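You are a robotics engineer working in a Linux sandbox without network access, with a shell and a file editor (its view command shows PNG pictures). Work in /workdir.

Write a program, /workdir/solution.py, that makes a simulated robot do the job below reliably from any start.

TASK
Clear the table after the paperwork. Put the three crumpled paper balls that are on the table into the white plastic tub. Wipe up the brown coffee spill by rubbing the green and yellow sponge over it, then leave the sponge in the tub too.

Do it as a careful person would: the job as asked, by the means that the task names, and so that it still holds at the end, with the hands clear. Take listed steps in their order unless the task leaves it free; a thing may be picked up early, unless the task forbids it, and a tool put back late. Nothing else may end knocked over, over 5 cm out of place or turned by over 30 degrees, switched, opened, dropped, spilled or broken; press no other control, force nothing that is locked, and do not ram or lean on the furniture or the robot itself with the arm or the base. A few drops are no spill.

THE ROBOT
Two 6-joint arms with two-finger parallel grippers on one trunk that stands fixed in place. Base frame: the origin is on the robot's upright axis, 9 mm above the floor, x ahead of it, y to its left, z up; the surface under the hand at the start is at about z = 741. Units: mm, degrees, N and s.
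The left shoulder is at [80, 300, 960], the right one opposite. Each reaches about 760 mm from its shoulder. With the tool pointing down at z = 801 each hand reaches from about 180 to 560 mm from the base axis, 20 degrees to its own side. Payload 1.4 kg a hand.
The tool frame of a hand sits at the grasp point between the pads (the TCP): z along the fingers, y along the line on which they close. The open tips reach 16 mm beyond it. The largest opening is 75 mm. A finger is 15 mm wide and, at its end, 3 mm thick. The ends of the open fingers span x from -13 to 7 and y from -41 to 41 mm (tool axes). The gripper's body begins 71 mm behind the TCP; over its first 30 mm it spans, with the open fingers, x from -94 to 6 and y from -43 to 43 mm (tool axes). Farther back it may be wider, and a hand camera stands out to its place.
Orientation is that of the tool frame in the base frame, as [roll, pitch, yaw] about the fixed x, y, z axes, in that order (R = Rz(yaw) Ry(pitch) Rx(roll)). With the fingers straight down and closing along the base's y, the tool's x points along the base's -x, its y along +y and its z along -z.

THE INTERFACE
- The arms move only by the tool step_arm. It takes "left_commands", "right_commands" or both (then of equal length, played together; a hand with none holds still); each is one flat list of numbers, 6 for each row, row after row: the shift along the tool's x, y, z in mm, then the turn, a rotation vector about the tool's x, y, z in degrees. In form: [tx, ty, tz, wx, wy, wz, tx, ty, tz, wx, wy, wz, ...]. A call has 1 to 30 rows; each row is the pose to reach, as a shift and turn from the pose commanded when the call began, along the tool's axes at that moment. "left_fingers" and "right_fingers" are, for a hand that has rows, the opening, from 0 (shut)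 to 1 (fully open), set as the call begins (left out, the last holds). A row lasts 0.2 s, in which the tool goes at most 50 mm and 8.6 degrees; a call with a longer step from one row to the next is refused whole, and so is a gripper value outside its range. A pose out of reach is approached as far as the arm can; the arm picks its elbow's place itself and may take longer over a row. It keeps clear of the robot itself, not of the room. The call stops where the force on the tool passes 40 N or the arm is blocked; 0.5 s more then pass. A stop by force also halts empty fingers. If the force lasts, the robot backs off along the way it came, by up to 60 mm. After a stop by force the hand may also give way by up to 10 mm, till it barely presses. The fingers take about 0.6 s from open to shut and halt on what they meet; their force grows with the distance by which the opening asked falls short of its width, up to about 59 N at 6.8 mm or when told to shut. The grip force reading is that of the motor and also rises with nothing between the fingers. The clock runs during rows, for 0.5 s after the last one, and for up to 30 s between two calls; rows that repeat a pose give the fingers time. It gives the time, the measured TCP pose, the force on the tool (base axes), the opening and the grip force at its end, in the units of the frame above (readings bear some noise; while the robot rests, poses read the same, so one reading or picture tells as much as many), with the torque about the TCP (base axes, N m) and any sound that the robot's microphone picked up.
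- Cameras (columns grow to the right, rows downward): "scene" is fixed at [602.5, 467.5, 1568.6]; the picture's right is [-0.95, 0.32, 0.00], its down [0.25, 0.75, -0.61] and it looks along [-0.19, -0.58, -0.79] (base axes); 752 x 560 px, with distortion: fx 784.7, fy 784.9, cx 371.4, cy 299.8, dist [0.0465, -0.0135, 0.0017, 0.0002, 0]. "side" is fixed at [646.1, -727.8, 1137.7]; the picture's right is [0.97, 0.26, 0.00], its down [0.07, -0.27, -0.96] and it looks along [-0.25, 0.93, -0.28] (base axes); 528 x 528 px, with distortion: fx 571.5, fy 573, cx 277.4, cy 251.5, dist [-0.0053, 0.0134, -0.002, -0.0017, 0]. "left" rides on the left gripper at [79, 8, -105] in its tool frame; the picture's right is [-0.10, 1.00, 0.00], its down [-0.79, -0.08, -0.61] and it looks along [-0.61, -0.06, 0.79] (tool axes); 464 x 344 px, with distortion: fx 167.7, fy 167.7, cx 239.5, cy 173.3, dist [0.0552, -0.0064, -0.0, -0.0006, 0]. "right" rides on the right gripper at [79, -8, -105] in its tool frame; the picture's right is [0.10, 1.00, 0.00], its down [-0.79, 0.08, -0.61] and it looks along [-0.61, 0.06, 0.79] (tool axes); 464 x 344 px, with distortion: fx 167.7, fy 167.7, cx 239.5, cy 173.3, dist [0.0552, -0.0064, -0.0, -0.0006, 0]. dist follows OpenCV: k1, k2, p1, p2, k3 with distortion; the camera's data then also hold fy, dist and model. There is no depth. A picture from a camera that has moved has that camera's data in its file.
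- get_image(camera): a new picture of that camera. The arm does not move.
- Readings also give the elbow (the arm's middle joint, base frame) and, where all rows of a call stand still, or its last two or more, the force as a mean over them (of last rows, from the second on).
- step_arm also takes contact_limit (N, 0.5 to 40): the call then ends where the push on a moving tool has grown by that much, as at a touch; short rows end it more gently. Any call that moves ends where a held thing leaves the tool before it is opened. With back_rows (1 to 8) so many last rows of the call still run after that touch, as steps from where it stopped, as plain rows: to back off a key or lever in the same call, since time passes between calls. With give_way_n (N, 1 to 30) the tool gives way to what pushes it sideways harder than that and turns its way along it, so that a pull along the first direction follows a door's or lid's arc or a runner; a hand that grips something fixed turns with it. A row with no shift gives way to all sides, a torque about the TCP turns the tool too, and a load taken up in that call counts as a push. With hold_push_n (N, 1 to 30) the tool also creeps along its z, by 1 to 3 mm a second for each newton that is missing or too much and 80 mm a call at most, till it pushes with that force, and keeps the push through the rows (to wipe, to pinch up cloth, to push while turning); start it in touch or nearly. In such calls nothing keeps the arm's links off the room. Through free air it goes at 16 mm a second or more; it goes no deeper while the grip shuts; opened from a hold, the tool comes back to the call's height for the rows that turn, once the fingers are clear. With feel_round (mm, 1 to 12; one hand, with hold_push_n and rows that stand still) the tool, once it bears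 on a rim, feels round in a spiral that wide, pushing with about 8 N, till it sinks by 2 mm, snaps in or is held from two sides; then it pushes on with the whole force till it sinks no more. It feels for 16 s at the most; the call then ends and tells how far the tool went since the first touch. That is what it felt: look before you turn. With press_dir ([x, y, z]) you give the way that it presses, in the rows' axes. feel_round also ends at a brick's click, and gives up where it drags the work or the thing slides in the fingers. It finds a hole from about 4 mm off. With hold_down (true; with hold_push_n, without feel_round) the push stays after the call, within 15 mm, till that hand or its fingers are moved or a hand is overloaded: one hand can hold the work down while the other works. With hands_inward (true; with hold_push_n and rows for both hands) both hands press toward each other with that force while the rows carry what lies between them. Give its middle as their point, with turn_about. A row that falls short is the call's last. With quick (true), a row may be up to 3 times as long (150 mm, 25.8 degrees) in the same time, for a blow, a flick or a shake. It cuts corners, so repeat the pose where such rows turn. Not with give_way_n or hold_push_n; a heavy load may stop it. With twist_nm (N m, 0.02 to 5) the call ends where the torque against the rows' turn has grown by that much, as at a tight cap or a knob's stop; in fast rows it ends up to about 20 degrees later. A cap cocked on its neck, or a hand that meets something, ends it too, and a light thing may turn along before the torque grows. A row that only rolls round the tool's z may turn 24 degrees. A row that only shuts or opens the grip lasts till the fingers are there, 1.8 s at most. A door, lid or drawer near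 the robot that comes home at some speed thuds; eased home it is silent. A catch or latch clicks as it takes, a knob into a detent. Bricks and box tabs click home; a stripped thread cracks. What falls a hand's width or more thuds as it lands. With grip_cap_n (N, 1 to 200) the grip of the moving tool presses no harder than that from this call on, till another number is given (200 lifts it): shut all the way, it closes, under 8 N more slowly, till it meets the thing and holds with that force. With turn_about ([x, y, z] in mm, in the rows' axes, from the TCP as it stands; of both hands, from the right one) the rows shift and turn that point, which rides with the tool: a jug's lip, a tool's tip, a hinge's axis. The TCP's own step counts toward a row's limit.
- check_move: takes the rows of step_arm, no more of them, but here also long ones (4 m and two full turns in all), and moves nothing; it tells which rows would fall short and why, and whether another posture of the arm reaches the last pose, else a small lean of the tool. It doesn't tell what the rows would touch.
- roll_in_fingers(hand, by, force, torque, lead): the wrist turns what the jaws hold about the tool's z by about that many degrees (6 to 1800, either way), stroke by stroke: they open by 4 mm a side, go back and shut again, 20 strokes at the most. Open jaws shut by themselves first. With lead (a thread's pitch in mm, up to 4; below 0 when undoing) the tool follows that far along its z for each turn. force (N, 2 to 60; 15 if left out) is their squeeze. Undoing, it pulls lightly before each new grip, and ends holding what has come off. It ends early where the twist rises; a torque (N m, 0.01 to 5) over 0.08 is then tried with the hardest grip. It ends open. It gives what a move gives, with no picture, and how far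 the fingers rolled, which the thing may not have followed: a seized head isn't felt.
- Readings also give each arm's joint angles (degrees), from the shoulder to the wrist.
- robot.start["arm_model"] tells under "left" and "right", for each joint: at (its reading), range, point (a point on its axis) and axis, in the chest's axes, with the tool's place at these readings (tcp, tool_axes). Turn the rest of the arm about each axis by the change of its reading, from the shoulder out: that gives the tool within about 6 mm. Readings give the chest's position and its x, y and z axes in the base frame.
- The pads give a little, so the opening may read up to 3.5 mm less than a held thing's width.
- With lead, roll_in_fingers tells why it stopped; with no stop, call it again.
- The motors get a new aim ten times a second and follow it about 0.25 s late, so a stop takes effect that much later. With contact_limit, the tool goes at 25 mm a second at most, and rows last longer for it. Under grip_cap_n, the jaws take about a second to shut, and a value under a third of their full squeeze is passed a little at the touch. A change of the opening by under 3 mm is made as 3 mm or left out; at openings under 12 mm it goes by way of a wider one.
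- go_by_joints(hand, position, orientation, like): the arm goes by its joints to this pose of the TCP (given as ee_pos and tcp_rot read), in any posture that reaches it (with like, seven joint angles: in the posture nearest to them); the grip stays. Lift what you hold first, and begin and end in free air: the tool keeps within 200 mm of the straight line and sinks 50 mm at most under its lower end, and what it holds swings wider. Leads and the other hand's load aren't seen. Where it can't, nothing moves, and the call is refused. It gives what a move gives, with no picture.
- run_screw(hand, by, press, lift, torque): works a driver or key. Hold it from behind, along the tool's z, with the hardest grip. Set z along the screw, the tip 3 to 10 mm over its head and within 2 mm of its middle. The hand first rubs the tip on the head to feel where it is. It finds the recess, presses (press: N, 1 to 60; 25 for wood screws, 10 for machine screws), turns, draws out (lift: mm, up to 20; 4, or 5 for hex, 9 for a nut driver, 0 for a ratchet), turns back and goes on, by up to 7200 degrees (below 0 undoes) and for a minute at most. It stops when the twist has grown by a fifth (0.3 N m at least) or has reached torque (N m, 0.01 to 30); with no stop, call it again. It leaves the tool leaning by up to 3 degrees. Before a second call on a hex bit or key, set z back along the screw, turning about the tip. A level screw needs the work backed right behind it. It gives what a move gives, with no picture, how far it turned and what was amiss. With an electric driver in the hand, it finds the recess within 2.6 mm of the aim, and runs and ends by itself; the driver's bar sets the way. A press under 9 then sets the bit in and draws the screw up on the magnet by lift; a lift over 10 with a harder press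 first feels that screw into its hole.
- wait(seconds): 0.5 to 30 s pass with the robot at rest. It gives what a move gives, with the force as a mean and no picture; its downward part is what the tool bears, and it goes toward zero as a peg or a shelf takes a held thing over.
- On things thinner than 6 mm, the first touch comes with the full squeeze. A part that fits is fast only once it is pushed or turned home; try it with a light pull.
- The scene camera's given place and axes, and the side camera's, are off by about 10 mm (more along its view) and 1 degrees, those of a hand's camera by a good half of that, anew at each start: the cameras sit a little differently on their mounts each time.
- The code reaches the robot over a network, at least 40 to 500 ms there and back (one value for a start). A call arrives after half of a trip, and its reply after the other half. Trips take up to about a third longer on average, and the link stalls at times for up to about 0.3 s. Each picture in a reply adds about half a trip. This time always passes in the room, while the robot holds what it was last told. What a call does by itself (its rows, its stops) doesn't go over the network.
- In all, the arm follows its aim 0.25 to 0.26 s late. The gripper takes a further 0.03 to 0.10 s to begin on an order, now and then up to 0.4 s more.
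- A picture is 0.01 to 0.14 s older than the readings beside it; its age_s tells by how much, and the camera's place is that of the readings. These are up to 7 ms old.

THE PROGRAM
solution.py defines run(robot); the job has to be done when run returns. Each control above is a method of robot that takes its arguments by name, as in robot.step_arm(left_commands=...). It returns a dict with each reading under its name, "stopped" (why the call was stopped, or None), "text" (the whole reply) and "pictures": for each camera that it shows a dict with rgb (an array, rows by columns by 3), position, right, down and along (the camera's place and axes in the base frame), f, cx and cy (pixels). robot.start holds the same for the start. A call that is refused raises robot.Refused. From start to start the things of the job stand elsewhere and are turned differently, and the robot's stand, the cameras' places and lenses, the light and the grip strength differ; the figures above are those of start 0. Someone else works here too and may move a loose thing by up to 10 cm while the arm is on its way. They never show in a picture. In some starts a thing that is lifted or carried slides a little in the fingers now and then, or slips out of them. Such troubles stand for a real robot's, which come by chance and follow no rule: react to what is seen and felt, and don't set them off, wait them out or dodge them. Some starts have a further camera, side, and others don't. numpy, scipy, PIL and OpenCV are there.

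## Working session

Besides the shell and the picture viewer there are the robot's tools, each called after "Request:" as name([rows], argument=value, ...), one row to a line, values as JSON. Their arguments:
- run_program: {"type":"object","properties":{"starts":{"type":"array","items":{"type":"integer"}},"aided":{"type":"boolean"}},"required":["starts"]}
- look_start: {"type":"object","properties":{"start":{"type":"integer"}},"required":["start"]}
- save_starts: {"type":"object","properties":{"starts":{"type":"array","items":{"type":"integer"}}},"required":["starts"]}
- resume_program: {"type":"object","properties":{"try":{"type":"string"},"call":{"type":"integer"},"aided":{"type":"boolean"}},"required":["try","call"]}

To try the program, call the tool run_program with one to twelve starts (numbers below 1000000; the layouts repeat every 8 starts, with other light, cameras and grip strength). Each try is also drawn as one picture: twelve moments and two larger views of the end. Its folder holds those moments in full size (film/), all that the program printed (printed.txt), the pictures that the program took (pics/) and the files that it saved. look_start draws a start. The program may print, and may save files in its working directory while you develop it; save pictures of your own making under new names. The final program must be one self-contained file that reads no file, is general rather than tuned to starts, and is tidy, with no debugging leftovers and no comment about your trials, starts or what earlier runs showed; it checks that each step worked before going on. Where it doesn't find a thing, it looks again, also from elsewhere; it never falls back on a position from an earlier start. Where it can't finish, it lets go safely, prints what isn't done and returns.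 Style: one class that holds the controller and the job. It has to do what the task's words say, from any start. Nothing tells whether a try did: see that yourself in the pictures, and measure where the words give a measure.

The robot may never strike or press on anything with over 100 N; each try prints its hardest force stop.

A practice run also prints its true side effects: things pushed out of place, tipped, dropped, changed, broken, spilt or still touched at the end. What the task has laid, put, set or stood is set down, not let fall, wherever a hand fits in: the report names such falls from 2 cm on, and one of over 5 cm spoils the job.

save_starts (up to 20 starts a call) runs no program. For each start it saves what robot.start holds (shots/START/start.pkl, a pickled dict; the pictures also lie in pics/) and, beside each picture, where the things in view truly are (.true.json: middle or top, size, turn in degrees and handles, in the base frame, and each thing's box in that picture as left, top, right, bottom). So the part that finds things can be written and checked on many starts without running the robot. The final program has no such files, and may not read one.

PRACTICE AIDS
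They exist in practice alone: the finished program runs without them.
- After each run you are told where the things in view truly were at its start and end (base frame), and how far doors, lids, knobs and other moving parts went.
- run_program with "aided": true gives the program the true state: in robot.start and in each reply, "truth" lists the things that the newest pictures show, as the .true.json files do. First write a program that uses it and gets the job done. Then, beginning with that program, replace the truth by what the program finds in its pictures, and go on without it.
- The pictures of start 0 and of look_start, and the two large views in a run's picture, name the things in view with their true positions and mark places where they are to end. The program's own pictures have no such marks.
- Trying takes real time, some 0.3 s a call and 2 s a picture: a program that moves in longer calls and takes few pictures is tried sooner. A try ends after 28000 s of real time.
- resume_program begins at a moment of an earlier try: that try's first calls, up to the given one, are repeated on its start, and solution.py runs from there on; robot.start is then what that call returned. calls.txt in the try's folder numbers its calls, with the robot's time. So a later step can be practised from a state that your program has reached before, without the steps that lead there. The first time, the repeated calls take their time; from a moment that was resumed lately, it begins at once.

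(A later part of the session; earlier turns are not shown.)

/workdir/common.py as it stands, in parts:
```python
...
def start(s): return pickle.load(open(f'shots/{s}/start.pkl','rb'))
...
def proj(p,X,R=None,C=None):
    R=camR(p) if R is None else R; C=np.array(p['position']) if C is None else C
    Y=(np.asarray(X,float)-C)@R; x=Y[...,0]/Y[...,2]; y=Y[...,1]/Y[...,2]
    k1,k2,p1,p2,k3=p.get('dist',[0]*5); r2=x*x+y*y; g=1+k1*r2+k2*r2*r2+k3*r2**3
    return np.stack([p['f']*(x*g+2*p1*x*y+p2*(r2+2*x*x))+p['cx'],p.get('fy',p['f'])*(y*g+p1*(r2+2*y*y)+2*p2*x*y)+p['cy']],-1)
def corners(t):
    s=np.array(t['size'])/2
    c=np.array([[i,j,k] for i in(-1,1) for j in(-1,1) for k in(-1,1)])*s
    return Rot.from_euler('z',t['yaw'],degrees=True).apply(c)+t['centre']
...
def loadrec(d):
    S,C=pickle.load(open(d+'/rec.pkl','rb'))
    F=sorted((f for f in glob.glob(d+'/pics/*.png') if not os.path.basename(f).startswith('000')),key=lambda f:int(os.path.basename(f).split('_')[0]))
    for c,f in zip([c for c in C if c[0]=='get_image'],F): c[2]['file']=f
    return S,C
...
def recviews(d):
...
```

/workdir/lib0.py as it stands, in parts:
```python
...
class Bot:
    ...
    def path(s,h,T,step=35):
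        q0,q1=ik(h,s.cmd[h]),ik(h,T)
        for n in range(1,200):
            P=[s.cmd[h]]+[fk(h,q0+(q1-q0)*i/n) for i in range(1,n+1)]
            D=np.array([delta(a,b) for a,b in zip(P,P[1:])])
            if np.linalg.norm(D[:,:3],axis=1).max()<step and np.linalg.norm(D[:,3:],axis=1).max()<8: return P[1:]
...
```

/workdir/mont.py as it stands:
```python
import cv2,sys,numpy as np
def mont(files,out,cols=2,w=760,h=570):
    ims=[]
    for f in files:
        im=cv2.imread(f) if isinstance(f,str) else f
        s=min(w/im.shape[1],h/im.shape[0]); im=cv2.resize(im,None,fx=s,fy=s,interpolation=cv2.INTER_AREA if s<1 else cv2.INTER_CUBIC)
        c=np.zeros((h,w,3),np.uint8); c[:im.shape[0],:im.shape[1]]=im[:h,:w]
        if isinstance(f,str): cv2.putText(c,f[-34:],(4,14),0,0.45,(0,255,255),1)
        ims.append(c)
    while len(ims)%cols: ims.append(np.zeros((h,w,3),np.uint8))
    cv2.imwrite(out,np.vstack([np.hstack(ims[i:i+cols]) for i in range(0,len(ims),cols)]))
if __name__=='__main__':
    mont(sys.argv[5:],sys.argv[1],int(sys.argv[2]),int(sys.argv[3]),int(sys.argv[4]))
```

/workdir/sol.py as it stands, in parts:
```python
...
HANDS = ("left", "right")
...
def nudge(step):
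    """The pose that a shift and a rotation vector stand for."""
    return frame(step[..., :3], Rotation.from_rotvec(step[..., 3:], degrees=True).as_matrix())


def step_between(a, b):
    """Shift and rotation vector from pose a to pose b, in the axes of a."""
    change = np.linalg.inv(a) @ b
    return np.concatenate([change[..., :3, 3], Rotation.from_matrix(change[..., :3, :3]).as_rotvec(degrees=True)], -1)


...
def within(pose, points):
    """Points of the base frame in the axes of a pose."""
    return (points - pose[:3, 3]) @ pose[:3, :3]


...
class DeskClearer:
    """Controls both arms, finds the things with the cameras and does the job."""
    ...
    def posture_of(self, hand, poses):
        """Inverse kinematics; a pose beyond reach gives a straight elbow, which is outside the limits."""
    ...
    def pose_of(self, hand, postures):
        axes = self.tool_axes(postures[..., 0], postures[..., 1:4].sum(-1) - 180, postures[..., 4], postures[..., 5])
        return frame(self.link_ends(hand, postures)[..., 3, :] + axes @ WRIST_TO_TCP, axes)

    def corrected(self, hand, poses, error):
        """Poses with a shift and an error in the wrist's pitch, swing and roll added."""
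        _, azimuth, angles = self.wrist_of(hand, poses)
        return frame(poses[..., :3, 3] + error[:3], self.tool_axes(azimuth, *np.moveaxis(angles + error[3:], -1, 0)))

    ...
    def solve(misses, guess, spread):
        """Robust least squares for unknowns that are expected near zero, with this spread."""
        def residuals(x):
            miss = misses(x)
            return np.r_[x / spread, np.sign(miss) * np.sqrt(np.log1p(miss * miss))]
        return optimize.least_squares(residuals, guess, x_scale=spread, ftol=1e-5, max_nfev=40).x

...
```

```bash
cd /workdir && cat src/6move.py src/7job.py src/dev.py build.py common.py
```

```text
    # ------------------------------------------------------------------ moving

    def aimed_posture(self, hand):
        return self.posture_of(hand, self.aim[hand])

    def chain(self, hand, postures, steps):
        """Finely spaced postures from the commanded one through these."""
        corners = np.r_[[self.aimed_posture(hand)], np.clip(postures, POSTURE_MIN, POSTURE_MAX)]
        return np.concatenate(np.linspace(corners[:-1], corners[1:], steps, axis=1))

    def follow(self, hand, postures, speed, **options):
        """Leads an arm through postures, easing in and out; tells whether it went all the way."""
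        path = self.pose_of(hand, self.chain(hand, postures, 500))
        steps = step_between(path[:-1], path[1:])
        effort = np.cumsum(np.maximum(length(steps[:, :3]) / (0.2 * speed), length(steps[:, 3:]) / 7.5))
        share = np.linspace(0, 1, int(1.5 * effort[-1]) + 3)[1:]
        rows = path[1:][np.searchsorted(effort, effort[-1] * share * share * (3 - 2 * share))]
        for part in np.split(rows, range(30, len(rows), 30)):
            commands = step_between(self.aim[hand], part).ravel().tolist()
            self.reading = self.robot.step_arm(**{hand + "_commands": commands}, **options)
            self.aim[hand] = part[-1]
            if self.reading["stopped"] or "out of reach" in self.reading["text"]:
                self.aim[hand] = path[length(step_between(self.read_pose(hand), path) * [1, 1, 1, 4, 4, 4]).argmin()]
            if self.reading["stopped"]:
                return False
        return True

    def glide(self, hand, goal, speed=SLOW, **options):
        """Moves the tool straight to a pose, allowing for how far it trails its command."""
        target, read, aim = self.corrected(hand, goal, -self.error[hand]), self.read_pose(hand), self.aim[hand]
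        trail = np.clip(aim[:3, 3] - read[:3, 3], -15, 15)
        line = aim @ nudge(np.linspace(0, step_between(aim, shifted(target, trail)), 7)[1:])
        return self.follow(hand, self.posture_of(hand, line), speed, **options)

    def rise(self, hand):
        """Lifts the tool straight up, clear of everything on the desk, as far as the arm allows."""
        tool = self.tool(hand)
        stages = shifted(tool, np.arange(10, self.desk + 30 + HOVER - tool[2, 3], 10)[:, None] * UP)
        if len(stages) > 1:
            self.follow(hand, self.posture_for(hand, stages), 1.5 * SLOW)

    def travel(self, hand, posture):
        """Takes an arm to a posture over the things on the desk, by the shortest way that is clear."""
        start = self.aimed_posture(hand)
        points = self.hand_points(self.opening(hand))
        if self.held and self.held.hand == hand:
            points = np.r_[points, self.load_points(self.held)]
        ends = np.array([start, posture])
        high = ends * [1, 0, 0, 0, 1, 1] + LOOKOUT

        def cost(lift):
            swept = carry(self.true_pose(hand, self.chain(hand, way(lift), 25)), points)
            gaps = np.minimum(self.gap_to_furniture(swept), swept[..., 2] - self.desk - 70).min(1)
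            return lift + shortfall(gaps.min(), min(gaps[0], gaps[-1], 30), 8)

        def way(lift):
            return np.r_[ends + lift * (high - ends), [posture]]

        arrived = self.follow(hand, way(min((0, 0.15, 0.3, 0.6, 1), key=cost)), 0.8 * FAST if self.held else FAST)
        self.bound_trail(hand, -12, 12)
        return arrived

    def bound_trail(self, hand, least, most):
        """Corrects the reckoned command after stops and pressing: in free air it lies this near to the tool."""
        trail = (self.aim[hand] - self.read_pose(hand))[:3, 3]
        self.aim[hand] = shifted(self.aim[hand], np.clip(trail, least, most) - trail)

    def park(self, hand):
        """Folds an arm out to its side, out of the way of the other and of the cameras."""
        parked = FOLDED + [75 * np.sign(self.shoulder[hand][1]), 0, 0, 0, 0, 0]
        if np.abs(self.aimed_posture(hand) - parked).max() > 3:
            self.rise(hand)
            self.follow(hand, [LOOKOUT + [self.aimed_posture(hand)[0], 0, 10, 0, 0, 0], parked], FAST)

    def set_fingers(self, hand, opening, squeeze=200.0):
        self.reading = self.robot.step_arm(**{hand + "_commands": [0.0] * 6 * (4 if opening else 8),
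                                              hand + "_fingers": opening / FULL_OPENING}, grip_cap_n=squeeze)

    # ------------------------------------------------------------------ surveying

    def look_from(self, hand, postures):
        """Views from a hand's camera in these postures, all high above the desk; the arm ends parked."""
        views = []
        for posture in postures:
            self.follow(hand, [posture], FAST)
            views += self.look(hand)
        self.park(hand)
        return views

    def look_all_round(self, offset):
        """Views of the whole desk from all cameras."""
        for hand in HANDS:
            self.park(hand)
        views = self.look(*self.fixed_cameras)
        for hand, side in zip(HANDS, (1, -1)):
            views += self.look_from(hand, [[side * (azimuth + offset), 22, 58, 72, 0, 0] for azimuth in (35, 0, -35)])
        return views

    def get_bearings(self):
        """Finds the tub, calibrates the cameras and the hands on it, and takes stock of the desk."""
        for hand in HANDS:
            self.follow(hand, [LOOKOUT + [self.aimed_posture(hand)[0], 0, 10, 0, 0, 0]], FAST, **{hand + "_fingers": 1})
            self.park(hand)
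        views = self.look(*self.fixed_cameras)
        for offset in (0, 18, None):
            score, self.tub = max((self.search_tub([view], WORK_AREA) for view in views), key=lambda found: found[0])
            if score > 0.62 or offset is None:
                break
            views = self.look_all_round(offset)
        if score < 0.5:
            raise RuntimeError("the tub was not found")
        for hand in HANDS:
            azimuth = np.clip(self.azimuth(hand, self.tub[:3, 3]), -60, 60)
            views += self.look_from(hand, SURVEY + [azimuth, 0, 0, 0, 0, 0])
            self.calibrate_mount(hand, [view for view in views if view.name == hand])
        for view in views:
            self.place_view(view)
        agreeing = self.calibrate(views)
        self.fixed_cameras = [name for name in self.fixed_cameras if name in agreeing]
        self.take_stock([view for view in views if view.name in agreeing or view.name in HANDS])

    def take_stock(self, views):
        """Notes what lies on the desk."""
        sponge = self.find_sponge(views, WORK_AREA)
        self.loose = self.find_balls(views, WORK_AREA)[:BALL_COUNT] + ([sponge] if sponge else [])
        if not len(self.spill):
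            self.spill = self.find_spill(views)
        self.map_clutter(views)

    def search_again(self):
        """Takes stock anew, each time from somewhat different places."""
        self.searches += 1
        views = self.look_all_round(12 * (self.searches % 3 - 1))
        self.track_tub(views)
        self.take_stock(views)

    def lying(self, kind):
        return [thing for thing in self.loose if thing.kind is kind]

    def refind(self, thing, views, reach, least_odds=0.0):
        """Looks for a thing near where it lay; returns it, or one like it, as it lies now, or None."""
        area = around(thing.pose[:3, 3], reach)
        found = self.find_balls(views, area, least_odds) if thing.kind is BALL else [self.find_sponge(views, area)]
        found = [new for new in found if new]
        for new in found:
            new.pose[:2, :2] *= 1 if new.pose[:2, 0] @ thing.pose[:2, 0] > 0 else -1

        def apart(a, b):
            return length(a.pose[:3, 3] - b.pose[:3, 3])

        self.loose = found + [old for old in self.loose
                              if old is not thing and all(apart(old, new) > 42 for new in found)]
        return min(found, key=lambda new: apart(new, thing), default=None)

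    # ------------------------------------------------------------------ handling

    def holding(self):
        """Whether the thing that was taken is still between the fingers."""
        if self.held and not self.held.kind.widths[0] < self.opening(self.held.hand) < self.held.kind.widths[1]:
            hand, self.held = self.held.hand, None
            self.rise(hand)
            self.set_fingers(hand, FULL_OPENING)
        return bool(self.held)

    def pick_up(self, thing, purpose):
        """Takes a thing from the desk with the better hand, looking again on the way; tells whether it is held."""
        plans = [self.plan_grasp(hand, thing, purpose) for hand in HANDS]
        hand = min(plans, key=lambda plan: plan.total + 3 * self.misses[plan.hand]).hand
        self.park(HANDS[hand == HANDS[0]])
        self.travel(hand, self.viewpoint(hand, thing.pose[:3, 3]))
        views = self.look(hand, *self.fixed_cameras[:1])
        if not self.track_tub(views[:1]):
            self.track_tub(views)
        thing = self.refind(thing, views, 140)
        for _ in range(3):
            plan = thing and self.plan_grasp(hand, thing, purpose)
            if not plan or plan.cost >= HOPELESS:
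                break
            hover, near, goal = self.way_in(plan.pose)
            if not (self.travel(hand, self.posture_for(hand, hover)) and self.glide(hand, near)):
                break
            before = thing.pose
            thing = self.refind(thing, self.look(hand) + (views[:1] if thing.kind is BALL else []), 40, -3.0)
            if thing:
                goal = thing.pose @ np.linalg.inv(before) @ goal
                if length(step_between(before, thing.pose)) < 16 and np.isfinite(self.strain(hand, goal)):
                    self.grasp(hand, thing, goal)
                    break
            self.rise(hand)
        self.rise(hand)
        if self.holding():
            self.misses.clear()
        else:
            self.misses[hand] += 1
        return bool(self.held)

    def grasp(self, hand, thing, goal):
        """Comes down round a thing in short stages, each of which corrects the last, and shuts the fingers."""
        rising = unit((self.way_in(goal)[1] - goal)[:3, 3])
        if all(self.glide(hand, shifted(goal, height * rising)) for height in (48, 40, 12, 0)):
            self.set_fingers(hand, 0, thing.kind.squeeze)
            self.held = self.as_load(hand, self.tool(hand), thing)
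            self.loose = [other for other in self.loose if other is not thing]
            self.glide(hand, shifted(goal, STANDOFF * rising))

    def set_down(self, goal, slack):
        """Lowers the held thing from above a pose and lets go if it gets that near; returns it as it lies, or None."""
        load, thing = self.held, None
        near = self.way_in(goal)[1]
        arrived = self.glide(load.hand, near) and self.glide(load.hand, goal)
        if self.holding() and arrived and self.tool(load.hand)[2, 3] < goal[2, 3] + slack:
            pose = self.tool(load.hand) @ load.grip
            yaw = np.degrees(np.arctan2(-pose[0, 1], pose[1, 1]))
            thing = SimpleNamespace(kind=load.kind, pose=frame(pose[:3, 3], turn("z", yaw)))
            self.set_fingers(load.hand, load.kind.release)
            self.held = None
            self.glide(load.hand, near)
        self.rise(load.hand)
        if thing:
            self.set_fingers(load.hand, FULL_OPENING)
        return thing

    def hover_over(self, goal):
        """Carries the held thing to above a pose; tells whether it got there."""
        arrived = self.travel(self.held.hand, self.posture_for(self.held.hand, self.way_in(goal)[0]))
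        return self.holding() and arrived

    def relay(self, target):
        """Sets the held thing down on the desk where it can be taken better for a target."""
        plan = self.plan_relay(self.held, target)
        if plan.cost < HOPELESS and self.hover_over(plan.pose) and (thing := self.set_down(plan.pose, 20)):
            self.loose.append(thing)

    def fetch(self, kind, purpose):
        """Has a thing of this kind in a hand, unless this try fails."""
        if self.holding():
            return self.held.kind is kind
        if not self.lying(kind):
            self.search_again()
        nearest = min(self.lying(kind), default=None,
                      key=lambda thing: length(thing.pose[:3, 3] - self.nearest_shoulder(self.tub[:3, 3])))
        return nearest is not None and self.pick_up(nearest, purpose)

    # ------------------------------------------------------------------ the job

    def look_into_tub(self, hand):
        """Finds the tub anew and notes the balls in it; returns the view of the hand's camera."""
        self.travel(hand, self.viewpoint(hand, self.tub[:3, 3]))
        views = self.look(hand)
        if not self.track_tub(views):
            self.track_tub(views + self.look(*self.fixed_cameras))
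        return views[0]

    def put_in_tub(self):
        """Sets the held thing down in the tub, making sure from above that the tub is still there."""
        hand = self.held.hand
        self.look_into_tub(hand)
        for _ in range(3):
            plan = self.holding() and self.plan_stowing(self.held)
            if not plan or plan.cost >= HOPELESS or not self.hover_over(plan.pose):
                return
            before = self.tub
            self.track_tub(self.look(hand))
            goal = self.tub @ np.linalg.inv(before) @ plan.pose
            if length(step_between(plan.pose, goal)) < 12:
                if thing := self.set_down(goal, 45):
                    thing.pose = np.linalg.inv(self.tub) @ thing.pose
                    self.stowed.append(thing)
                return

    def stow(self, kind, count):
        """Puts things of a kind into the tub until it holds this many of them."""
        relayed = False
        for _ in range(4 * count + 3):
            if self.fetch(kind, self.stowing_cost):
                hand = self.held.hand
                relayed = not relayed and self.plan_stowing(self.held).cost > REGRASP
                if relayed:
                    self.relay(self.tub[:3, 3])
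                else:
                    self.put_in_tub()
                    view = self.look_into_tub(hand)
                    self.balls_in_tub(view)
                    self.sponge_in_tub(view)
            if sum(thing.kind is kind for thing in self.stowed) >= count:
                return True
        return False

    def rub(self, poses):
        """Presses the held sponge lightly on the desk and leads it through poses."""
        hand = self.held.hand
        if self.hover_over(poses[0]) and self.glide(hand, shifted(poses[0], 25 * UP)) and self.glide(hand, poses[0]):
            lift = self.corrected(hand, self.aim[hand], self.error[hand])[2, 3] - poses[0, 2, 3]
            path = np.concatenate(np.linspace(poses[:-1], poses[1:], 6, axis=1))
            press = {"hold_push_n": WIPE_PUSH, "press_dir": (-self.aim[hand][2, :3]).tolist()}
            self.reading = self.robot.step_arm(**{hand + "_commands": [0.0] * 6 * 6}, **press)
            self.follow(hand, self.posture_for(hand, shifted(path, lift * UP)), SLOW, **press)
            self.follow(hand, [self.posture_of(hand, shifted(self.aim[hand], 80 * UP))], SLOW)
            self.bound_trail(hand, [-6, -6, 5], [6, 6, 5])
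        self.rise(hand)

    def wipe(self):
        """Rubs the sponge over the spill until no coffee shows; tells whether that came about."""
        for _ in range(2):
            if not len(self.spill):
                self.search_again()
        stain, relayed = self.spill, False
        for _ in range(8 if len(stain) else 0):
            if not self.fetch(SPONGE, self.wiping_cost):
                continue
            hand, plan = self.held.hand, self.plan_wiping(self.held, stain)
            relayed = plan.cost > (HOPELESS if relayed else REGRASP)
            if relayed:
                self.relay(self.spill.mean(0))
                continue
            self.rub(plan.poses)
            views = []
            for swing in (-1, 1):
                self.holding()
                sideways = np.cross(UP, unit((self.spill.mean(0) - self.shoulder[hand]) * [1, 1, 0]))
                self.travel(hand, self.viewpoint(hand, self.spill.mean(0) + 170 * swing * sideways))
                views += self.look(hand)
            stain = self.coffee_left(views)
            if len(stain) < 4:
                return True
        return False

    def run(self):
        self.get_bearings()
        self.stow(BALL, BALL_COUNT)
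        self.wipe()
        self.stow(SPONGE, 1)
        for hand in HANDS:
            self.park(hand)


def run(robot):
    DeskClearer(robot).run()


# ---- development recorder
import pickle, time, traceback
np.set_printoptions(precision=1, suppress=True, linewidth=200)
_LOG = []
def _say(*a):
    _LOG.append(' '.join(str(x) for x in a))
def _fmt(x):
    if isinstance(x, SimpleNamespace):
        d = vars(x)
        if 'log' in d: return 'v:' + x.name
        o = ('B' if x.kind is BALL else 'S') if 'kind' in d else ''
        if 'hand' in d: o += x.hand[0]
        if d.get('pose') is not None: o += _fmt(x.pose)
        if 'grip' in d: o += 'g' + _fmt(x.grip[:3, 3])
        return o + ''.join(' %s=%.1f' % (k, d[k]) for k in ('cost', 'total', 'votes', 'score') if k in d)
    if isinstance(x, np.ndarray):
        if x.shape == (4, 4): return '(%.0f %.0f %.0f|%.0f t%.0f)' % (*x[:3, 3], np.degrees(np.arctan2(-x[0, 1], x[1, 1])), np.degrees(np.arccos(min(1, abs(x[2, 2])))))
        return str(x.round(0).astype(int)) if x.size <= 6 and x.ndim == 1 else 'arr%s' % (x.shape,)
    if isinstance(x, (list, tuple)): return '[' + ', '.join(map(_fmt, x[:5])) + ']'
    if callable(x): return ''
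    return '%.1f' % x if isinstance(x, float) else str(x)
class _Rec:
    def __init__(s, robot):
        s.r = robot; s.start = robot.start; s.Refused = robot.Refused; s.calls = []
    def __getattr__(s, name):
        def f(**kw):
            r = getattr(s.r, name)(**kw)
            s.calls.append((name, kw, {k: v for k, v in r.items() if k != 'pictures'}))
            n = len(s.calls)
            extra = [k + ':' + str(v)[:150] for k, v in r.items() if v and k not in s.start and k != 'truth' and 'joints allow' not in k and 'mean force' not in k]
            if r.get('stopped') or extra: _say('   #%d' % n, 'STOP' if r.get('stopped') else '', r.get('stopped') or '', *extra)
            return r
        return f
def _wrap(name):
    f = getattr(DeskClearer, name)
    def g(self, *a, **k):
        n0 = len(self.robot.calls)
        r = f(self, *a, **k); x = ''
        if name == 'set_fingers': x = 'w=%.1f f=%.1f tool %s trail %s F%s' % (self.opening(a[0]), self.reading[a[0] + '_grasp_force'], _fmt(self.tool(a[0])), _fmt((self.aim[a[0]] - self.read_pose(a[0]))[:3, 3]), self.reading[a[0] + '_contact_force'])
        if name in ('track_tub', 'calibrate'): x = _fmt(self.tub)
        if name == 'calibrate': x += str({h: self.error[h].round(1).tolist() for h in HANDS})
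        if name == 'take_stock': x = _fmt(self.loose) + (_fmt(self.spill.mean(0)) if self.spill is not None else '')
        if name == 'look': x = 'pic%d' % sum(c[0] == 'get_image' for c in self.robot.calls); a = ()
        if name == 'pick_up': x = _fmt(self.held)
        _say('#%d-%d' % (n0, len(self.robot.calls)), name, *map(_fmt, a), '->', _fmt(r), x)
        return r
    setattr(DeskClearer, name, g)
for _n in 'set_fingers track_tub calibrate take_stock refind pick_up set_down relay plan_grasp stow wipe rub balls_in_tub sponge_in_tub coffee_left'.split():
    if hasattr(DeskClearer, _n): _wrap(_n)
def run(robot):
    rec = _Rec(robot); t = time.process_time()
    try: DeskClearer(rec).run()
    except Exception: _say(traceback.format_exc()); print(traceback.format_exc()[-600:])
    pickle.dump(({k: v for k, v in robot.start.items()}, rec.calls), open('rec.pkl', 'wb'))
    open('log.txt', 'w').write('\n'.join(_LOG) + '\n')
    print('calls', len(rec.calls), 'cpu %.0f' % (time.process_time() - t))
import glob,sys
s=''.join(open(f).read() for f in sorted(glob.glob('src/[0-9]*.py')))
open('sol.py','w').write(s)
if len(sys.argv)>1: open('solution.py','w').write(s+(open('src/dev.py').read() if sys.argv[1]=='dev' else ''))
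import json,glob,pickle,numpy as np,os
def truth(s):
    th={}
    for f in glob.glob(f'shots/{s}/pics/*.true.json'):
        for t in json.load(open(f))['things']:
            th[(t['name'],tuple(t['centre']))]=t
    return list(th.values())
def start(s): return pickle.load(open(f'shots/{s}/start.pkl','rb'))
def allstarts(): return sorted(int(x) for x in os.listdir('shots'))
from scipy.spatial.transform import Rotation as Rot
from scipy.optimize import least_squares
def camR(p): return np.array([p['right'],p['down'],p['along']],float).T
def proj(p,X,R=None,C=None):
    R=camR(p) if R is None else R; C=np.array(p['position']) if C is None else C
    Y=(np.asarray(X,float)-C)@R; x=Y[...,0]/Y[...,2]; y=Y[...,1]/Y[...,2]
    k1,k2,p1,p2,k3=p.get('dist',[0]*5); r2=x*x+y*y; g=1+k1*r2+k2*r2*r2+k3*r2**3
    return np.stack([p['f']*(x*g+2*p1*x*y+p2*(r2+2*x*x))+p['cx'],p.get('fy',p['f'])*(y*g+p1*(r2+2*y*y)+2*p2*x*y)+p['cy']],-1)
def corners(t):
    s=np.array(t['size'])/2
    c=np.array([[i,j,k] for i in(-1,1) for j in(-1,1) for k in(-1,1)])*s
    return Rot.from_euler('z',t['yaw'],degrees=True).apply(c)+t['centre']
def truecam(p,things,shape,prior=30.):
    U=[t for t in things if 'box' in t and 'size' in t and t.get('tilt',9)==0 and t['name']!='marker pen']
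    R0=camR(p);C0=np.array(p['position'],float)
    keep=[]
    for t in U:
        Y=(corners(t)-C0)@R0
        if (Y[:,2]>20).all() and (np.hypot(Y[:,0],Y[:,1])/Y[:,2]).max()<1.9: keep.append(t)
    B=[t for t in things if t['name']=='paper ball' and 'box' in t and 0<t['box'][0] and t['box'][2]<shape[1] and 0<t['box'][1] and t['box'][3]<shape[0]]
    def res(x):
        R=Rot.from_rotvec(np.radians(x[3:])).as_matrix()@R0; C=C0+x[:3]; r=[x[:3]/prior,x[3:]/10]
        for t in keep:
            u=proj(p,corners(t),R,C); r.append(np.r_[u.min(0),u.max(0)]-t['box'])
        for t in B:
            u=proj(p,corners(t),R,C); b=np.array(t['box']); r.append(0.5*((u.min(0)+u.max(0))/2-(b[:2]+b[2:])/2))
        return np.concatenate(r)
    s=least_squares(res,np.zeros(6),loss='soft_l1')
    sd=np.sqrt(np.diag(np.linalg.inv(s.jac.T@s.jac)))*0.5
    return s.x,len(keep),len(B),np.sqrt(np.mean(s.fun[6:]**2)) if len(s.fun)>6 else 0,sd
def pose(d,h):
    T=np.eye(4);T[:3,:3]=Rot.from_euler('xyz',d[h+'_tcp_rot'],degrees=True).as_matrix();T[:3,3]=d[h+'_ee_pos'];return T
import cv2
def loadpic(f):
    p=json.load(open(f[:-4]+'.json'))
    for k in('position','right','down','along','dist'): p[k]=np.array(p[k],float)
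    p['rgb']=cv2.imread(f)[...,::-1].copy();return p
def gam(im,g=0.55): return (255*(im/255.)**g).astype(np.uint8)
def loadrun(d):
    L=pickle.load(open(d+'/log.pkl','rb'))
    F=sorted((f for f in glob.glob(d+'/pics/*.png') if not os.path.basename(f).startswith('000')),key=lambda f:int(os.path.basename(f).split('_')[0]))
    for e,f in zip(L,F): e['file']=f;e['pic']=loadpic(f)
    return L
def shot(s):
    from sol import DeskClearer,SimpleNamespace
    d=start(s);J=DeskClearer(SimpleNamespace(start=d));J.tub,out=pickle.load(open(f'cal/s{s}.pkl','rb'));J.desk=J.tub[2,3]-98
    for n,(e,w) in out.items(): J.error[n]=e;J.white[n]=w
    return J,[J.make_view(n,d['pictures'][n]) for n in out]
def patch(J,v,c,ext=45,n=60):
    from sol import unit,UP
    r=unit(np.array(c,float)-v.pose[:3,3]);a=unit(np.cross(r,UP));b=np.cross(r,a);t=np.linspace(-ext,ext,n)
    u=J.project(v,c+t[None,:,None]*a+t[:,None,None]*b).astype(np.float32)
    im=cv2.remap(v.picture['rgb'],u[...,0],u[...,1],cv2.INTER_LINEAR)
    return np.clip((im+6.)*np.exp(-J.white[v.name])-6,0,255).astype(np.uint8)[...,::-1]
def loadrec(d):
    S,C=pickle.load(open(d+'/rec.pkl','rb'))
    F=sorted((f for f in glob.glob(d+'/pics/*.png') if not os.path.basename(f).startswith('000')),key=lambda f:int(os.path.basename(f).split('_')[0]))
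    for c,f in zip([c for c in C if c[0]=='get_image'],F): c[2]['file']=f
    return S,C
class Replay:
    "feeds a recorded run back; stops when the calls differ in kind"
    class Refused(Exception): pass
    def __init__(s,d): s.start,s.C=loadrec(d);s.n=0
    def __getattr__(s,name):
        def f(**kw):
            c=s.C[s.n];s.n+=1
            assert c[0]==name and kw.get('camera')==c[1].get('camera'),(s.n,name,c[0])
            return dict(c[2],pictures={kw['camera']:loadpic(c[2]['file'])} if name=='get_image' else {})
        return f
def recviews(d):
    "calibrated controller and all views of a recorded run (cached calibration)"
    from sol import DeskClearer,SimpleNamespace,HANDS,WORK_AREA
    S,C=loadrec(d);J=DeskClearer(SimpleNamespace(start=S));V=[]
    n0=int([l for l in open(d+'/log.txt') if ' calibrate ' in l][0][1:].split('-')[0])
    for n,c in enumerate(C,1):
        if c[0]=='get_image': v=J.make_view(c[1]['camera'],loadpic(c[2]['file']));v.n=n;v.truth=c[2].get('truth');v.file=c[2]['file'];V.append(v)
        elif 'left_ee_pos' in c[2]: J.reading=c[2]
    V0=[v for v in V if v.n<=n0]
    if os.path.exists(d+'/cal.pkl'): J.tub,J.desk,J.error,J.white,J.mount=pickle.load(open(d+'/cal.pkl','rb'))
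    else:
        J.tub=max((J.search_tub([v],WORK_AREA) for v in V0 if v.name not in HANDS),key=lambda r:r[0])[1]
        for h in HANDS: J.calibrate_mount(h,[v for v in V0 if v.name==h])
        for v in V0: J.place_view(v)
        J.calibrate(V0);pickle.dump((J.tub,J.desk,J.error,J.white,J.mount),open(d+'/cal.pkl','wb'))
    for v in V: J.place_view(v)
    return J,V,V0
```

```bash
cd /workdir && ls; ls runs* 2>/dev/null | head -40; cat lg; cat t18.py t19.py show.py
```

```text
build.py
cal
common.py
lg
lib0.py
lst.py
lst2.py
mont.py
pics
runs
shots
show.py
sol.py
solution.py
src
start0
t1.py
t10.py
t11.py
t12.py
t13.py
t14.py
t15.py
t16.py
t17.py
t18.py
t19.py
t2.py
t3.py
t4.py
t5.py
t6.py
t7.py
t8.py
t9.py
v
003_start0
005_start0
006_start1
006_start2
006_start3
006_start34
006_start4
006_start5
007_start2
008_start0
008_start3
008_start34
008_start4
#!/bin/bash
grep -v 'set_fingers .* 75.0' runs/$1/log.txt | sed 's/|-0 t0//g; s/\[v:scene, v:[a-z]*, v:[a-z]*, v:[a-z]*, v:[a-z]*\]//; s/ -> None w/ w/; s/votes=/v/g; s/cost=/c/g; s/total=/T/g; s/score=/s/g; s/#[0-9]*-/#/; s/  */ /g; s/plan_grasp [a-z]* [BS]([^)]*)[^>]*>/plan/; s/refind [BS]([^)]*)[^[]*/refind /; s/set_fingers/fing/; s/v://g' | cut -c1-${2:-230}
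from common import *
from sol import *
import sys
out={}
for d in sorted(glob.glob('runs/00[789]*')):
    J,V,V0=recviews(d)
    for v in V:
        if v.name not in HANDS or not v.truth: continue
        o=SimpleNamespace(n=v.n,q=v.postures[v.name],read=v.told@np.linalg.inv(J.told_mount[v.name]),edges=None,balls=[],view=SimpleNamespace(picture={k:x for k,x in v.picture.items() if k!='rgb'},log=np.zeros(v.log.shape[:2]+(0,))))
        tub=[t for t in v.truth if t['name']=='white tub']
        if tub and tub[0]['tilt']==0:
            J.tub=o.tub=frame(np.array(tub[0]['centre'])+[0,0,50],turn('z',tub[0]['yaw']));o.edges=J.lock_on_rim(v)
        for t in v.truth:
            if t['name']=='paper ball' and t['centre'][2]<J.desk+35:
                c=np.array(t['centre']);S=[g for g in J.ball_sightings(v,around(c,50)) if g.odds>2 and length(np.cross(g.middle-c,unit(c-v.pose[:3,3])))<20]
                if S: o.balls.append((c,J.project(v,S[0].middle[None])[0],length(c-v.pose[:3,3])))
        if o.edges or o.balls: out.setdefault((d,v.name),[J.mount[v.name],J.error[v.name],[]])[2].append(o)
pickle.dump(out,open('v/obs.pkl','wb'))
from common import *
from sol import *
np.set_printoptions(precision=1,suppress=True,linewidth=200)
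O=pickle.load(open('v/obs.pkl','rb'));J=DeskClearer(SimpleNamespace(start=start(0)))
def jo(h,T,d): return J.pose_of(h,J.posture_of(h,T)+d)
M={'cur':(lambda h,T,x:J.corrected(h,T,x),[5]*3+[5]*3),
 'joint':(lambda h,T,x:jo(h,T,x),[5]*6),
 'tool':(lambda h,T,x:T@nudge(x),[8]*3+[5]*3),
 'base':(lambda h,T,x:frame(T[:,:3,3]+x[:3],nudge(x)[:3,:3]@T[:,:3,:3]),[5]*6),
 'cur+t':(lambda h,T,x:J.corrected(h,T,x[:6])@frame(x[6:]),[5]*9),
 'cur+j':(lambda h,T,x:J.corrected(h,jo(h,T,np.r_[x[6:],0,0,0]),x[:6]),[5]*9),
 'joint+t':(lambda h,T,x:jo(h,T,x[:6])@nudge(x[6:]),[5]*6+[8]*3+[2]*3)}
def res(key,f,x,split=False):
    mount,_,obs=O[key];P=f(key[1],np.array([o.read for o in obs]),x)@mount;a=[];b=[]
    for o,p in zip(obs,P):
        if o.edges: a.append(J.edge_misses(o.view,o.edges,carry(o.tub,RIM),p))
        for c,u,dist in o.balls: b.append((J.project(o.view,c[None],p)[0]-u)/(0.5+300/dist))
    return (np.concatenate(a),np.concatenate(b)) if split else np.concatenate([m/2 for m in a]+b)
if __name__=='__main__':
  for key in O:
    if len(O[key][2])<9: continue
    print(key,len(O[key][2]),O[key][1])
    for n,(f,sp) in M.items():
        x=np.zeros(len(sp))
        for sc in(8,1): x=J.solve(lambda x:res(key,f,x)/sc,x,np.array(sp,float))
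        a,b=res(key,f,x,1);print('   %-8s rim %.2f ball %.2f'%(n,np.median(abs(a)),np.sqrt(np.mean(b**2))),x)
# show.py run:call,call run:call ...  -> v/a.png with true things drawn through the calibrated camera
from common import *
from sol import *
from mont import mont
import sys
I=[]
for a in sys.argv[1:]:
    d,ns=a.split(':');J,V,_=recviews('runs/'+d)
    for n in map(int,ns.split(',')):
        v=[v for v in V if v.n<=n][-1];im=gam(v.picture['rgb'][...,::-1],.65).copy()
        for t in v.truth or []:
            if t['name'] in('paper ball','sponge'): cv2.drawMarker(im,tuple(J.project(v,np.array([t['centre']]))[0].round().astype(int)),(0,0,255),0,8)
        cv2.putText(im,f'{d[4:]} {v.n}',(4,14),0,.5,(0,255,255));I.append(im)
mont(I,'v/a.png',min(4,len(I)),400,297)
```

View /workdir/start0/pics/000_scene.png

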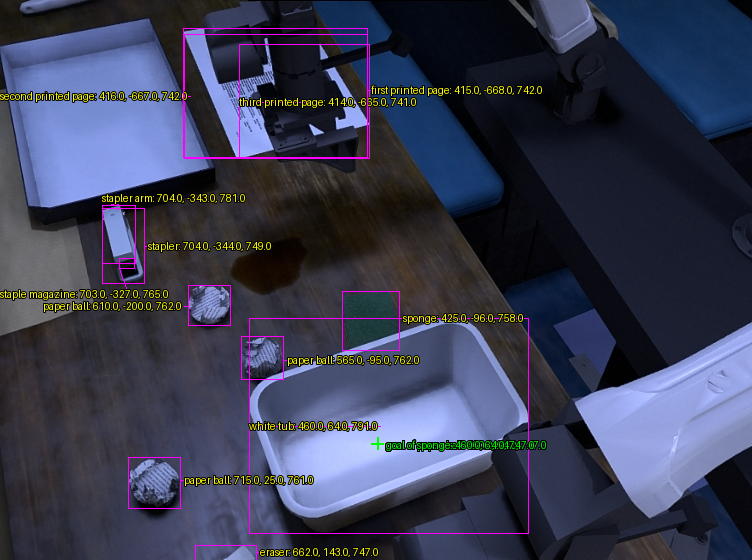

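```bash
cd /workdir && ./lg 008_start3 170 | grep -v '^#[0-9]* plan' | head -70; echo; python t19.py 2>&1 | grep -v 'tool \|base \|cur+t'
```

```text
#34 calibrate -> {'right', 'scene', 'left', 'side'} (335 190 850|1 t0){'left': [-5.0, 2.9, -0.6, 1.7, 0.4, -2.6], 'right': [4.9, -6.2, -1.1, 6.5, -0.1, 4.2]}
#34 take_stock -> None [B(442 18 774) v18.5, B(663 84 774) v9.5, B(648 -38 775) v7.1, S(251 21 768|31 t0) s0.9][ 381 -124 753]
#37 track_tub [left] -> False (335 190 850|1 t0)
#37 track_tub [left, scene] -> True (335 187 850|1 t0)
#37 refind [left, scene] 140 -> B(439 20 775) v1.0 
#40 refind [left, left] 40 -3.0 -> B(439 18 775) v8.7 
#45 fing left 0 16.0 w=34.8 f=14.5 tool (436 20 776|-27 t12) trail [-1 0 -4] F[-3.4, 3.7, 2.4]
#47 pick_up B(442 18 774) v18.5 -> True Blg[-3 0 2]
#49 track_tub [left] -> True (334 190 850|2 t0)
#51 track_tub [left] -> True (332 189 850|3 t0)
#54 fing left 60.0 w=60.2 f=0.1 tool (254 182 782|8 t14) trail [-3 3 -3] F[-0.4, 0.4, 1.9]
#57 set_down (253 185 782|8 t15) 45 -> B(255 183 783|8 t0) 
#59 track_tub [left] -> True (334 189 850|2 t0)
#59 balls_in_tub left -> [[238 197 779]] 
#59 sponge_in_tub left -> False 
#62 track_tub [left] -> False (334 189 850|2 t0)
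#62 track_tub [left, scene] -> True (335 188 850|2 t0)
#62 refind [left, scene] 140 -> B(668 88 775) v3.0 
#65 refind [left, left] 40 -3.0 -> B(669 84 776) v5.7 
#70 fing left 0 16.0 w=39.8 f=11.1 tool (674 82 776|-19 t49) trail [-1 0 -7] F[-1.4, 0.1, 0.1]
#72 pick_up B(663 84 774) v9.5 -> True Blg[ 4 0 -3]
#74 track_tub [left] -> True (334 189 850|2 t0)
#76 track_tub [left] -> True (333 198 850|1 t0)
#79 fing left 60.0 w=60.0 f=0.1 tool (311 222 778|-83 t15) trail [-2 0 -4] F[-0.2, 0.9, 2.4]
#82 set_down (311 222 777|-83 t15) 45 -> B(310 227 789|-83 t0) 
#84 track_tub [left] -> True (334 189 850|3 t0)
#84 balls_in_tub left -> [[294 239 779], [238 197 779]] 
#84 sponge_in_tub left -> False 
#88 track_tub [right] -> False (334 189 850|3 t0)
#88 track_tub [right, scene] -> False (334 189 850|3 t0)
#88 refind [right, scene] 140 -> B(667 -45 775) v2.5 
#91 refind [right, right] 40 -3.0 -> B(682 -35 778) v3.3 
#95 refind [right, right] 40 -3.0 -> B(686 -33 778) v3.0 
#100 fing right 0 16.0 w=34.5 f=16.0 tool (694 -30 786|23 t53) trail [ -3 -4 -14] F[-2.7, -1.5, 3.1]
#102 pick_up B(656 -32 775) v2.6 -> True Brg[11 0 -2]
#104 track_tub [right] -> True (333 195 850|-179 t0)
#106 track_tub [right] -> True (331 195 850|2 t0)
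#108 track_tub [right] -> True (351 198 850|2 t0)
#110 track_tub [right] -> True (347 197 850|3 t0)
#113 fing right 60.0 w=60.5 f=0.0 tool (330 183 789|90 t27) trail [ -3 -8 -15] F[1.7, 2.8, 2.1]
#116 set_down (326 177 782|91 t25) 45 -> B(327 168 784|90 t0) 
#118 track_tub [right] -> False (347 197 850|3 t0)
#120 track_tub [right, scene, side] -> False (347 197 850|3 t0)
#120 balls_in_tub right -> [[259 223 779], [305 249 779], [327 189 779]] 
#120 sponge_in_tub right -> False 
#120 stow 3 -> True 
#125 track_tub [left] -> False (347 197 850|3 t0)
#125 track_tub [left, scene] -> True (326 192 850|2 t0)
#125 refind [left, scene] 140 -> S(252 22 768|31 t0) s1.0 
#128 refind [left] 40 -3.0 -> S(253 24 768|28 t0) s1.0 
#133 fing left 0 20.0 w=24.0 f=15.9 tool (257 23 784|-151 t22) trail [ 1 2 -5] F[-0.9, 0.1, 3.5]
#136 pick_up S(251 21 768|31 t0) s0.9 -> False None
#154 track_tub -> True (327 192 850|1 t0)
#154 take_stock -> None [S(281 52 768|46 t0) s1.0][ 381 -124 753]
#157 track_tub [right] -> True (324 197 850|1 t0)
#157 refind [right, scene] 140 -> S(280 49 768|47 t0) s1.0 
#160 refind [right] 40 -3.0 -> S(288 56 768|45 t0) s0.9 
#165 fing right 0 20.0 w=21.5 f=15.0 tool (286 67 791|46 t26) trail [ 2 -16 -14] F[-2.3, 0.0, 3.1]
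#167 pick_up S(281 52 768|46 t0) s1.0 -> True Srg[14 0 16]
#177 rub arr(12, 4, 4) -> None 
#181 coffee_left [right, right] -> arr(75, 3) 
#189 rub arr(6, 4, 4) -> None 
#193 coffee_left [right, right] -> arr(0, 3) 
#193 wipe -> True 
#195 track_tub [right] -> True (323 202 850|1 t0)
#197 track_tub [right] -> False (323 202 850|1 t0)
#200 fing right 68.0 w=68.0 f=0.3 tool (379 209 816|92 t32) trail [ 0 -3 -11] F[0.5, -0.3, 1.6]
#203 set_down (375 206 802|92 t31) 45 -> S(380 204 795|92 t0) 
#205 track_tub [right] -> True (391 258 850|90 t0)
#205 balls_in_tub right -> [[371 240 779]] 

('runs/007_start2', 'left') 14 [-2.9 -2.   0.4 -3.   2.4 -1.5]
   cur      rim 1.05 ball 1.64 [-1.5 -3.2  2.8 -3.5  2.8 -0.9]
   joint    rim 0.90 ball 2.68 [-1.3 -0.7  0.2 -1.7  2.3 -0.1]
   cur+j    rim 1.04 ball 1.97 [-5.5  1.3 -1.1 -1.6  2.3 -0.8 -0.2  1.  -2.2]
   joint+t  rim 0.64 ball 1.88 [-0.3 -0.7  0.8 -1.8  1.4 -0.5 -0.3 -3.3 -1.1 -0.8 -1.4  0.2]
('runs/008_start0', 'right') 28 [ 2.8 -3.1  0.1  3.9 -0.1  1.4]
   cur      rim 1.13 ball 2.77 [ 7.1 -8.6 -2.   2.8  0.3  1.7]
   joint    rim 1.25 ball 2.75 [-0.9  1.4 -1.8  2.4 -0.   1.8]
   cur+j    rim 0.85 ball 2.01 [15.2 -1.8 17.   0.3 -0.3  1.6  0.2  1.2  2. ]
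   joint+t  rim 1.06 ball 3.06 [-1.2  1.5 -0.   0.7  0.2  1.8 -4.8  1.1 -9.   0.1  0.5 -0.3]
('runs/008_start3', 'left') 16 [-5.   2.9 -0.6  1.7  0.4 -2.6]
   cur      rim 1.01 ball 2.03 [ 4.9  0.9  1.7  1.5  0.3 -2.8]
   joint    rim 0.98 ball 2.51 [-0.3  2.  -2.8  2.2  0.5 -2.5]
   cur+j    rim 0.92 ball 2.07 [ 4.6  4.6 -1.8  1.9  0.7 -2.  -0.9 -0.7 -0.1]
   joint+t  rim 0.60 ball 1.94 [ 0.5  0.4 -0.4  0.9 -0.6 -2.8 -4.9  0.1 -0.3 -0.6  0.2  0.4]
('runs/008_start3', 'right') 15 [ 4.9 -6.2 -1.1  6.5 -0.1  4.2]
   cur      rim 1.54 ball 4.64 [ 14.1 -14.3 -12.5   4.4   0.6   4.3]
   joint    rim 1.43 ball 2.42 [-1.3  3.1 -3.1  4.1 -0.3  4.6]
   cur+j    rim 1.06 ball 3.05 [19.4 -1.6 20.4  1.6  0.2  4.8 -0.2  2.   2.7]
   joint+t  rim 0.97 ball 2.86 [-1.1  2.6 -1.   2.9 -0.6  4.3 -6.7 -4.2 -5.4 -0.8  1.  -0.5]
('runs/008_start34', 'left') 14 [-1.2 -1.9 -1.2 -2.3  2.3 -1.2]
   cur      rim 0.52 ball 2.16 [ 1.8 -3.2  3.3 -2.4  2.4 -0.8]
   joint    rim 0.78 ball 1.68 [-1.1 -0.9  0.5 -1.6  2.4 -0. ]
   cur+j    rim 0.53 ball 2.33 [ 0.4 -2.2  5.2 -2.3  2.4 -0.7 -0.1  0.6 -0.5]
   joint+t  rim 0.61 ball 1.97 [-1.1 -0.2  0.2 -1.4  2.2  0.1  0.2 -0.2 -2.4 -0.2 -0.8 -0. ]
('runs/008_start34', 'right') 29 [ 0.8  0.5  0.1  2.9  1.2 -6.1]
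   cur      rim 1.15 ball 3.39 [-4.4  3.7 -1.5  2.1 -0.8 -6.1]
   joint    rim 1.11 ball 2.53 [-0.6  1.3 -1.9  2.3  0.4 -6. ]
   cur+j    rim 1.10 ball 2.57 [ 6.5 -7.  27.   0.7  0.3 -5.9  0.7  2.3  0.6]
   joint+t  rim 0.83 ball 2.09 [ -0.6   1.6  -1.1   1.9   0.6  -4.8  -8.1   0.  -12.1   0.3   1.    0.8]
('runs/008_start4', 'right') 25 [ 0.9  6.9 -0.7 -2.8 -0.2 -0.5]
   cur      rim 0.57 ball 2.47 [ 1.5  0.9  2.6 -2.4 -0.3 -0.3]
   joint    rim 0.74 ball 2.68 [-0.1 -1.5  1.4 -2.   0.1 -0.1]
   cur+j    rim 0.59 ball 2.46 [-1.4 -2.   2.3 -1.8 -0.2 -0.5  0.3  0.6 -1. ]
   joint+t  rim 0.60 ball 2.47 [-0.1 -0.8  0.9 -1.5  0.1 -0.2  0.3  0.3 -1.4  0.2 -0.9  0. ]
```

```bash
cd /workdir && cat > t20.py <<'E'
from common import *
from sol import *
out={}
for d in sorted(glob.glob('runs/0[0-9][0-9]*')):
    if not os.path.exists(d+'/rec.pkl'): continue
    J,V,V0=recviews(d)
    S,C=loadrec(d)
    for v in V:
        if v.name not in HANDS or not v.truth: continue
        h,w=v.log.shape[:2];U=[]
        for t in v.truth:
            if 'box' in t and 'size' in t and t.get('tilt',9)==0 and t['name'] not in('marker pen','paper ball','sponge'):
                Y=within(v.pose,corners(t))
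                if (Y[:,2]>20).all() and (np.hypot(Y[:,0],Y[:,1])/Y[:,2]).max()<1.9: U.append((t['name'],corners(t),np.array(t['box'],float)))
        if U:
            o=SimpleNamespace(n=v.n,read=v.told@np.linalg.inv(J.told_mount[v.name]),U=U,pic={k:x for k,x in v.picture.items() if k!='rgb'})
            out.setdefault((d[5:],v.name),[J.told_mount[v.name],J.mount[v.name],J.error[v.name],J.shoulder,[]])[4].append(o)
pickle.dump(out,open('v/obs2.pkl','wb'))
for k,v in out.items(): print(k,len(v[4]),sum(len(o.U) for o in v[4]))
E
python t20.py; cat > t21.py <<'E'
from common import *
from sol import *
np.set_printoptions(precision=1,suppress=True,linewidth=200)
O=pickle.load(open('v/obs2.pkl','rb'));J=DeskClearer(SimpleNamespace(start=start(0)))
def jo(h,T,d): return J.pose_of(h,J.posture_of(h,T)+d)
def res(key,f,x):
    told,mount,_,sh,obs=O[key];J.shoulder=sh;P=f(key[1],np.array([o.read for o in obs]),x[6:])@told@nudge(x[:6]);r=[]
    for o,p in zip(obs,P):
        u=proj(o.pic,np.array([c for _,c,_ in o.U]),p[:3,:3],p[:3,3]);r.append((np.c_[u.min(1),u.max(1)]-[b for *_,b in o.U]).ravel())
    return np.concatenate(r)
M={'cur':(lambda h,T,x:J.corrected(h,T,x),[15]*3+[15]*3),'joint':(jo,[15]*6),
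 'cur+j':(lambda h,T,x:J.corrected(h,jo(h,T,x[:6]),np.r_[x[6:9],0,0,0]),[15]*9)}
if __name__=='__main__':
  for key in O:
    if len(O[key][4])<9: continue
    print(key,O[key][2],'mount',step_between(O[key][0],O[key][1]))
    for n,(f,sp) in M.items():
        sp=np.r_[6,6,10,1,1,1,sp];x=np.zeros(len(sp))
        for sc in(16,4,1): x=J.solve(lambda x:res(key,f,x)/sc,x,np.array(sp,float))
        r=res(key,f,x);T0=J.pose_of(key[1],np.array([[0,26.7,93.3,60,0,0]]))
        print('   %-6s med %.2f p90 %.2f'%(n,np.median(abs(r)),np.percentile(abs(r),90)),x[:6],x[6:],(f(key[1],T0,x[6:])-T0)[0,:3,3])
E
python t21.py
```

```text
(no output)
```

```bash
cd /workdir && python - <<'E'
from common import *
S,C=loadrec('runs/008_start3')
c=[c for c in C if c[0]=='get_image'][5]
print(c[1],c[2].keys());print(c[2]['truth'][:4])
print([t['name'] for t in c[2]['truth']])
print(os.listdir('runs/008_start3'),os.listdir('runs/008_start3/pics')[:6])
E
```

```text
{'camera': 'left'} dict_keys(['stopped', 'text', 'taken', 'truth', 'file'])
[{'name': 'paper ball', 'centre': [670.0, -48.0, 772.0], 'size': [55.0, 50.0, 46.0], 'yaw': -117.0, 'tilt': 15, 'foot_top_z': [741.0, 804.0]}, {'name': 'white tub', 'centre': [344.0, 187.0, 802.0], 'size': [270.0, 170.0, 100.0], 'yaw': -178.0, 'tilt': 0, 'foot_top_z': [752.0, 852.0]}, {'name': 'paper ball', 'centre': [452.0, 15.0, 773.0], 'size': [55.0, 50.0, 46.0], 'yaw': -16.0, 'tilt': 9, 'foot_top_z': [745.0, 801.0]}, {'name': 'paper ball', 'centre': [686.0, 76.0, 772.0], 'size': [55.0, 50.0, 46.0], 'yaw': 67.0, 'tilt': 8, 'foot_top_z': [744.0, 800.0]}]
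['paper ball', 'white tub', 'paper ball', 'paper ball', 'sponge', 'third printed page', 'first printed page', 'second printed page', 'eraser', 'marker pen', 'staple magazine']
['log.txt', 'film', 'calls.txt', 'cal.pkl', 'solution.py', 'rec.pkl', 'printed.txt', 'pics', 'film.png'] ['213_right.png', '229_right.json', '065_left.png', '077_left.png', '112_right.json', '231_right.json']
```

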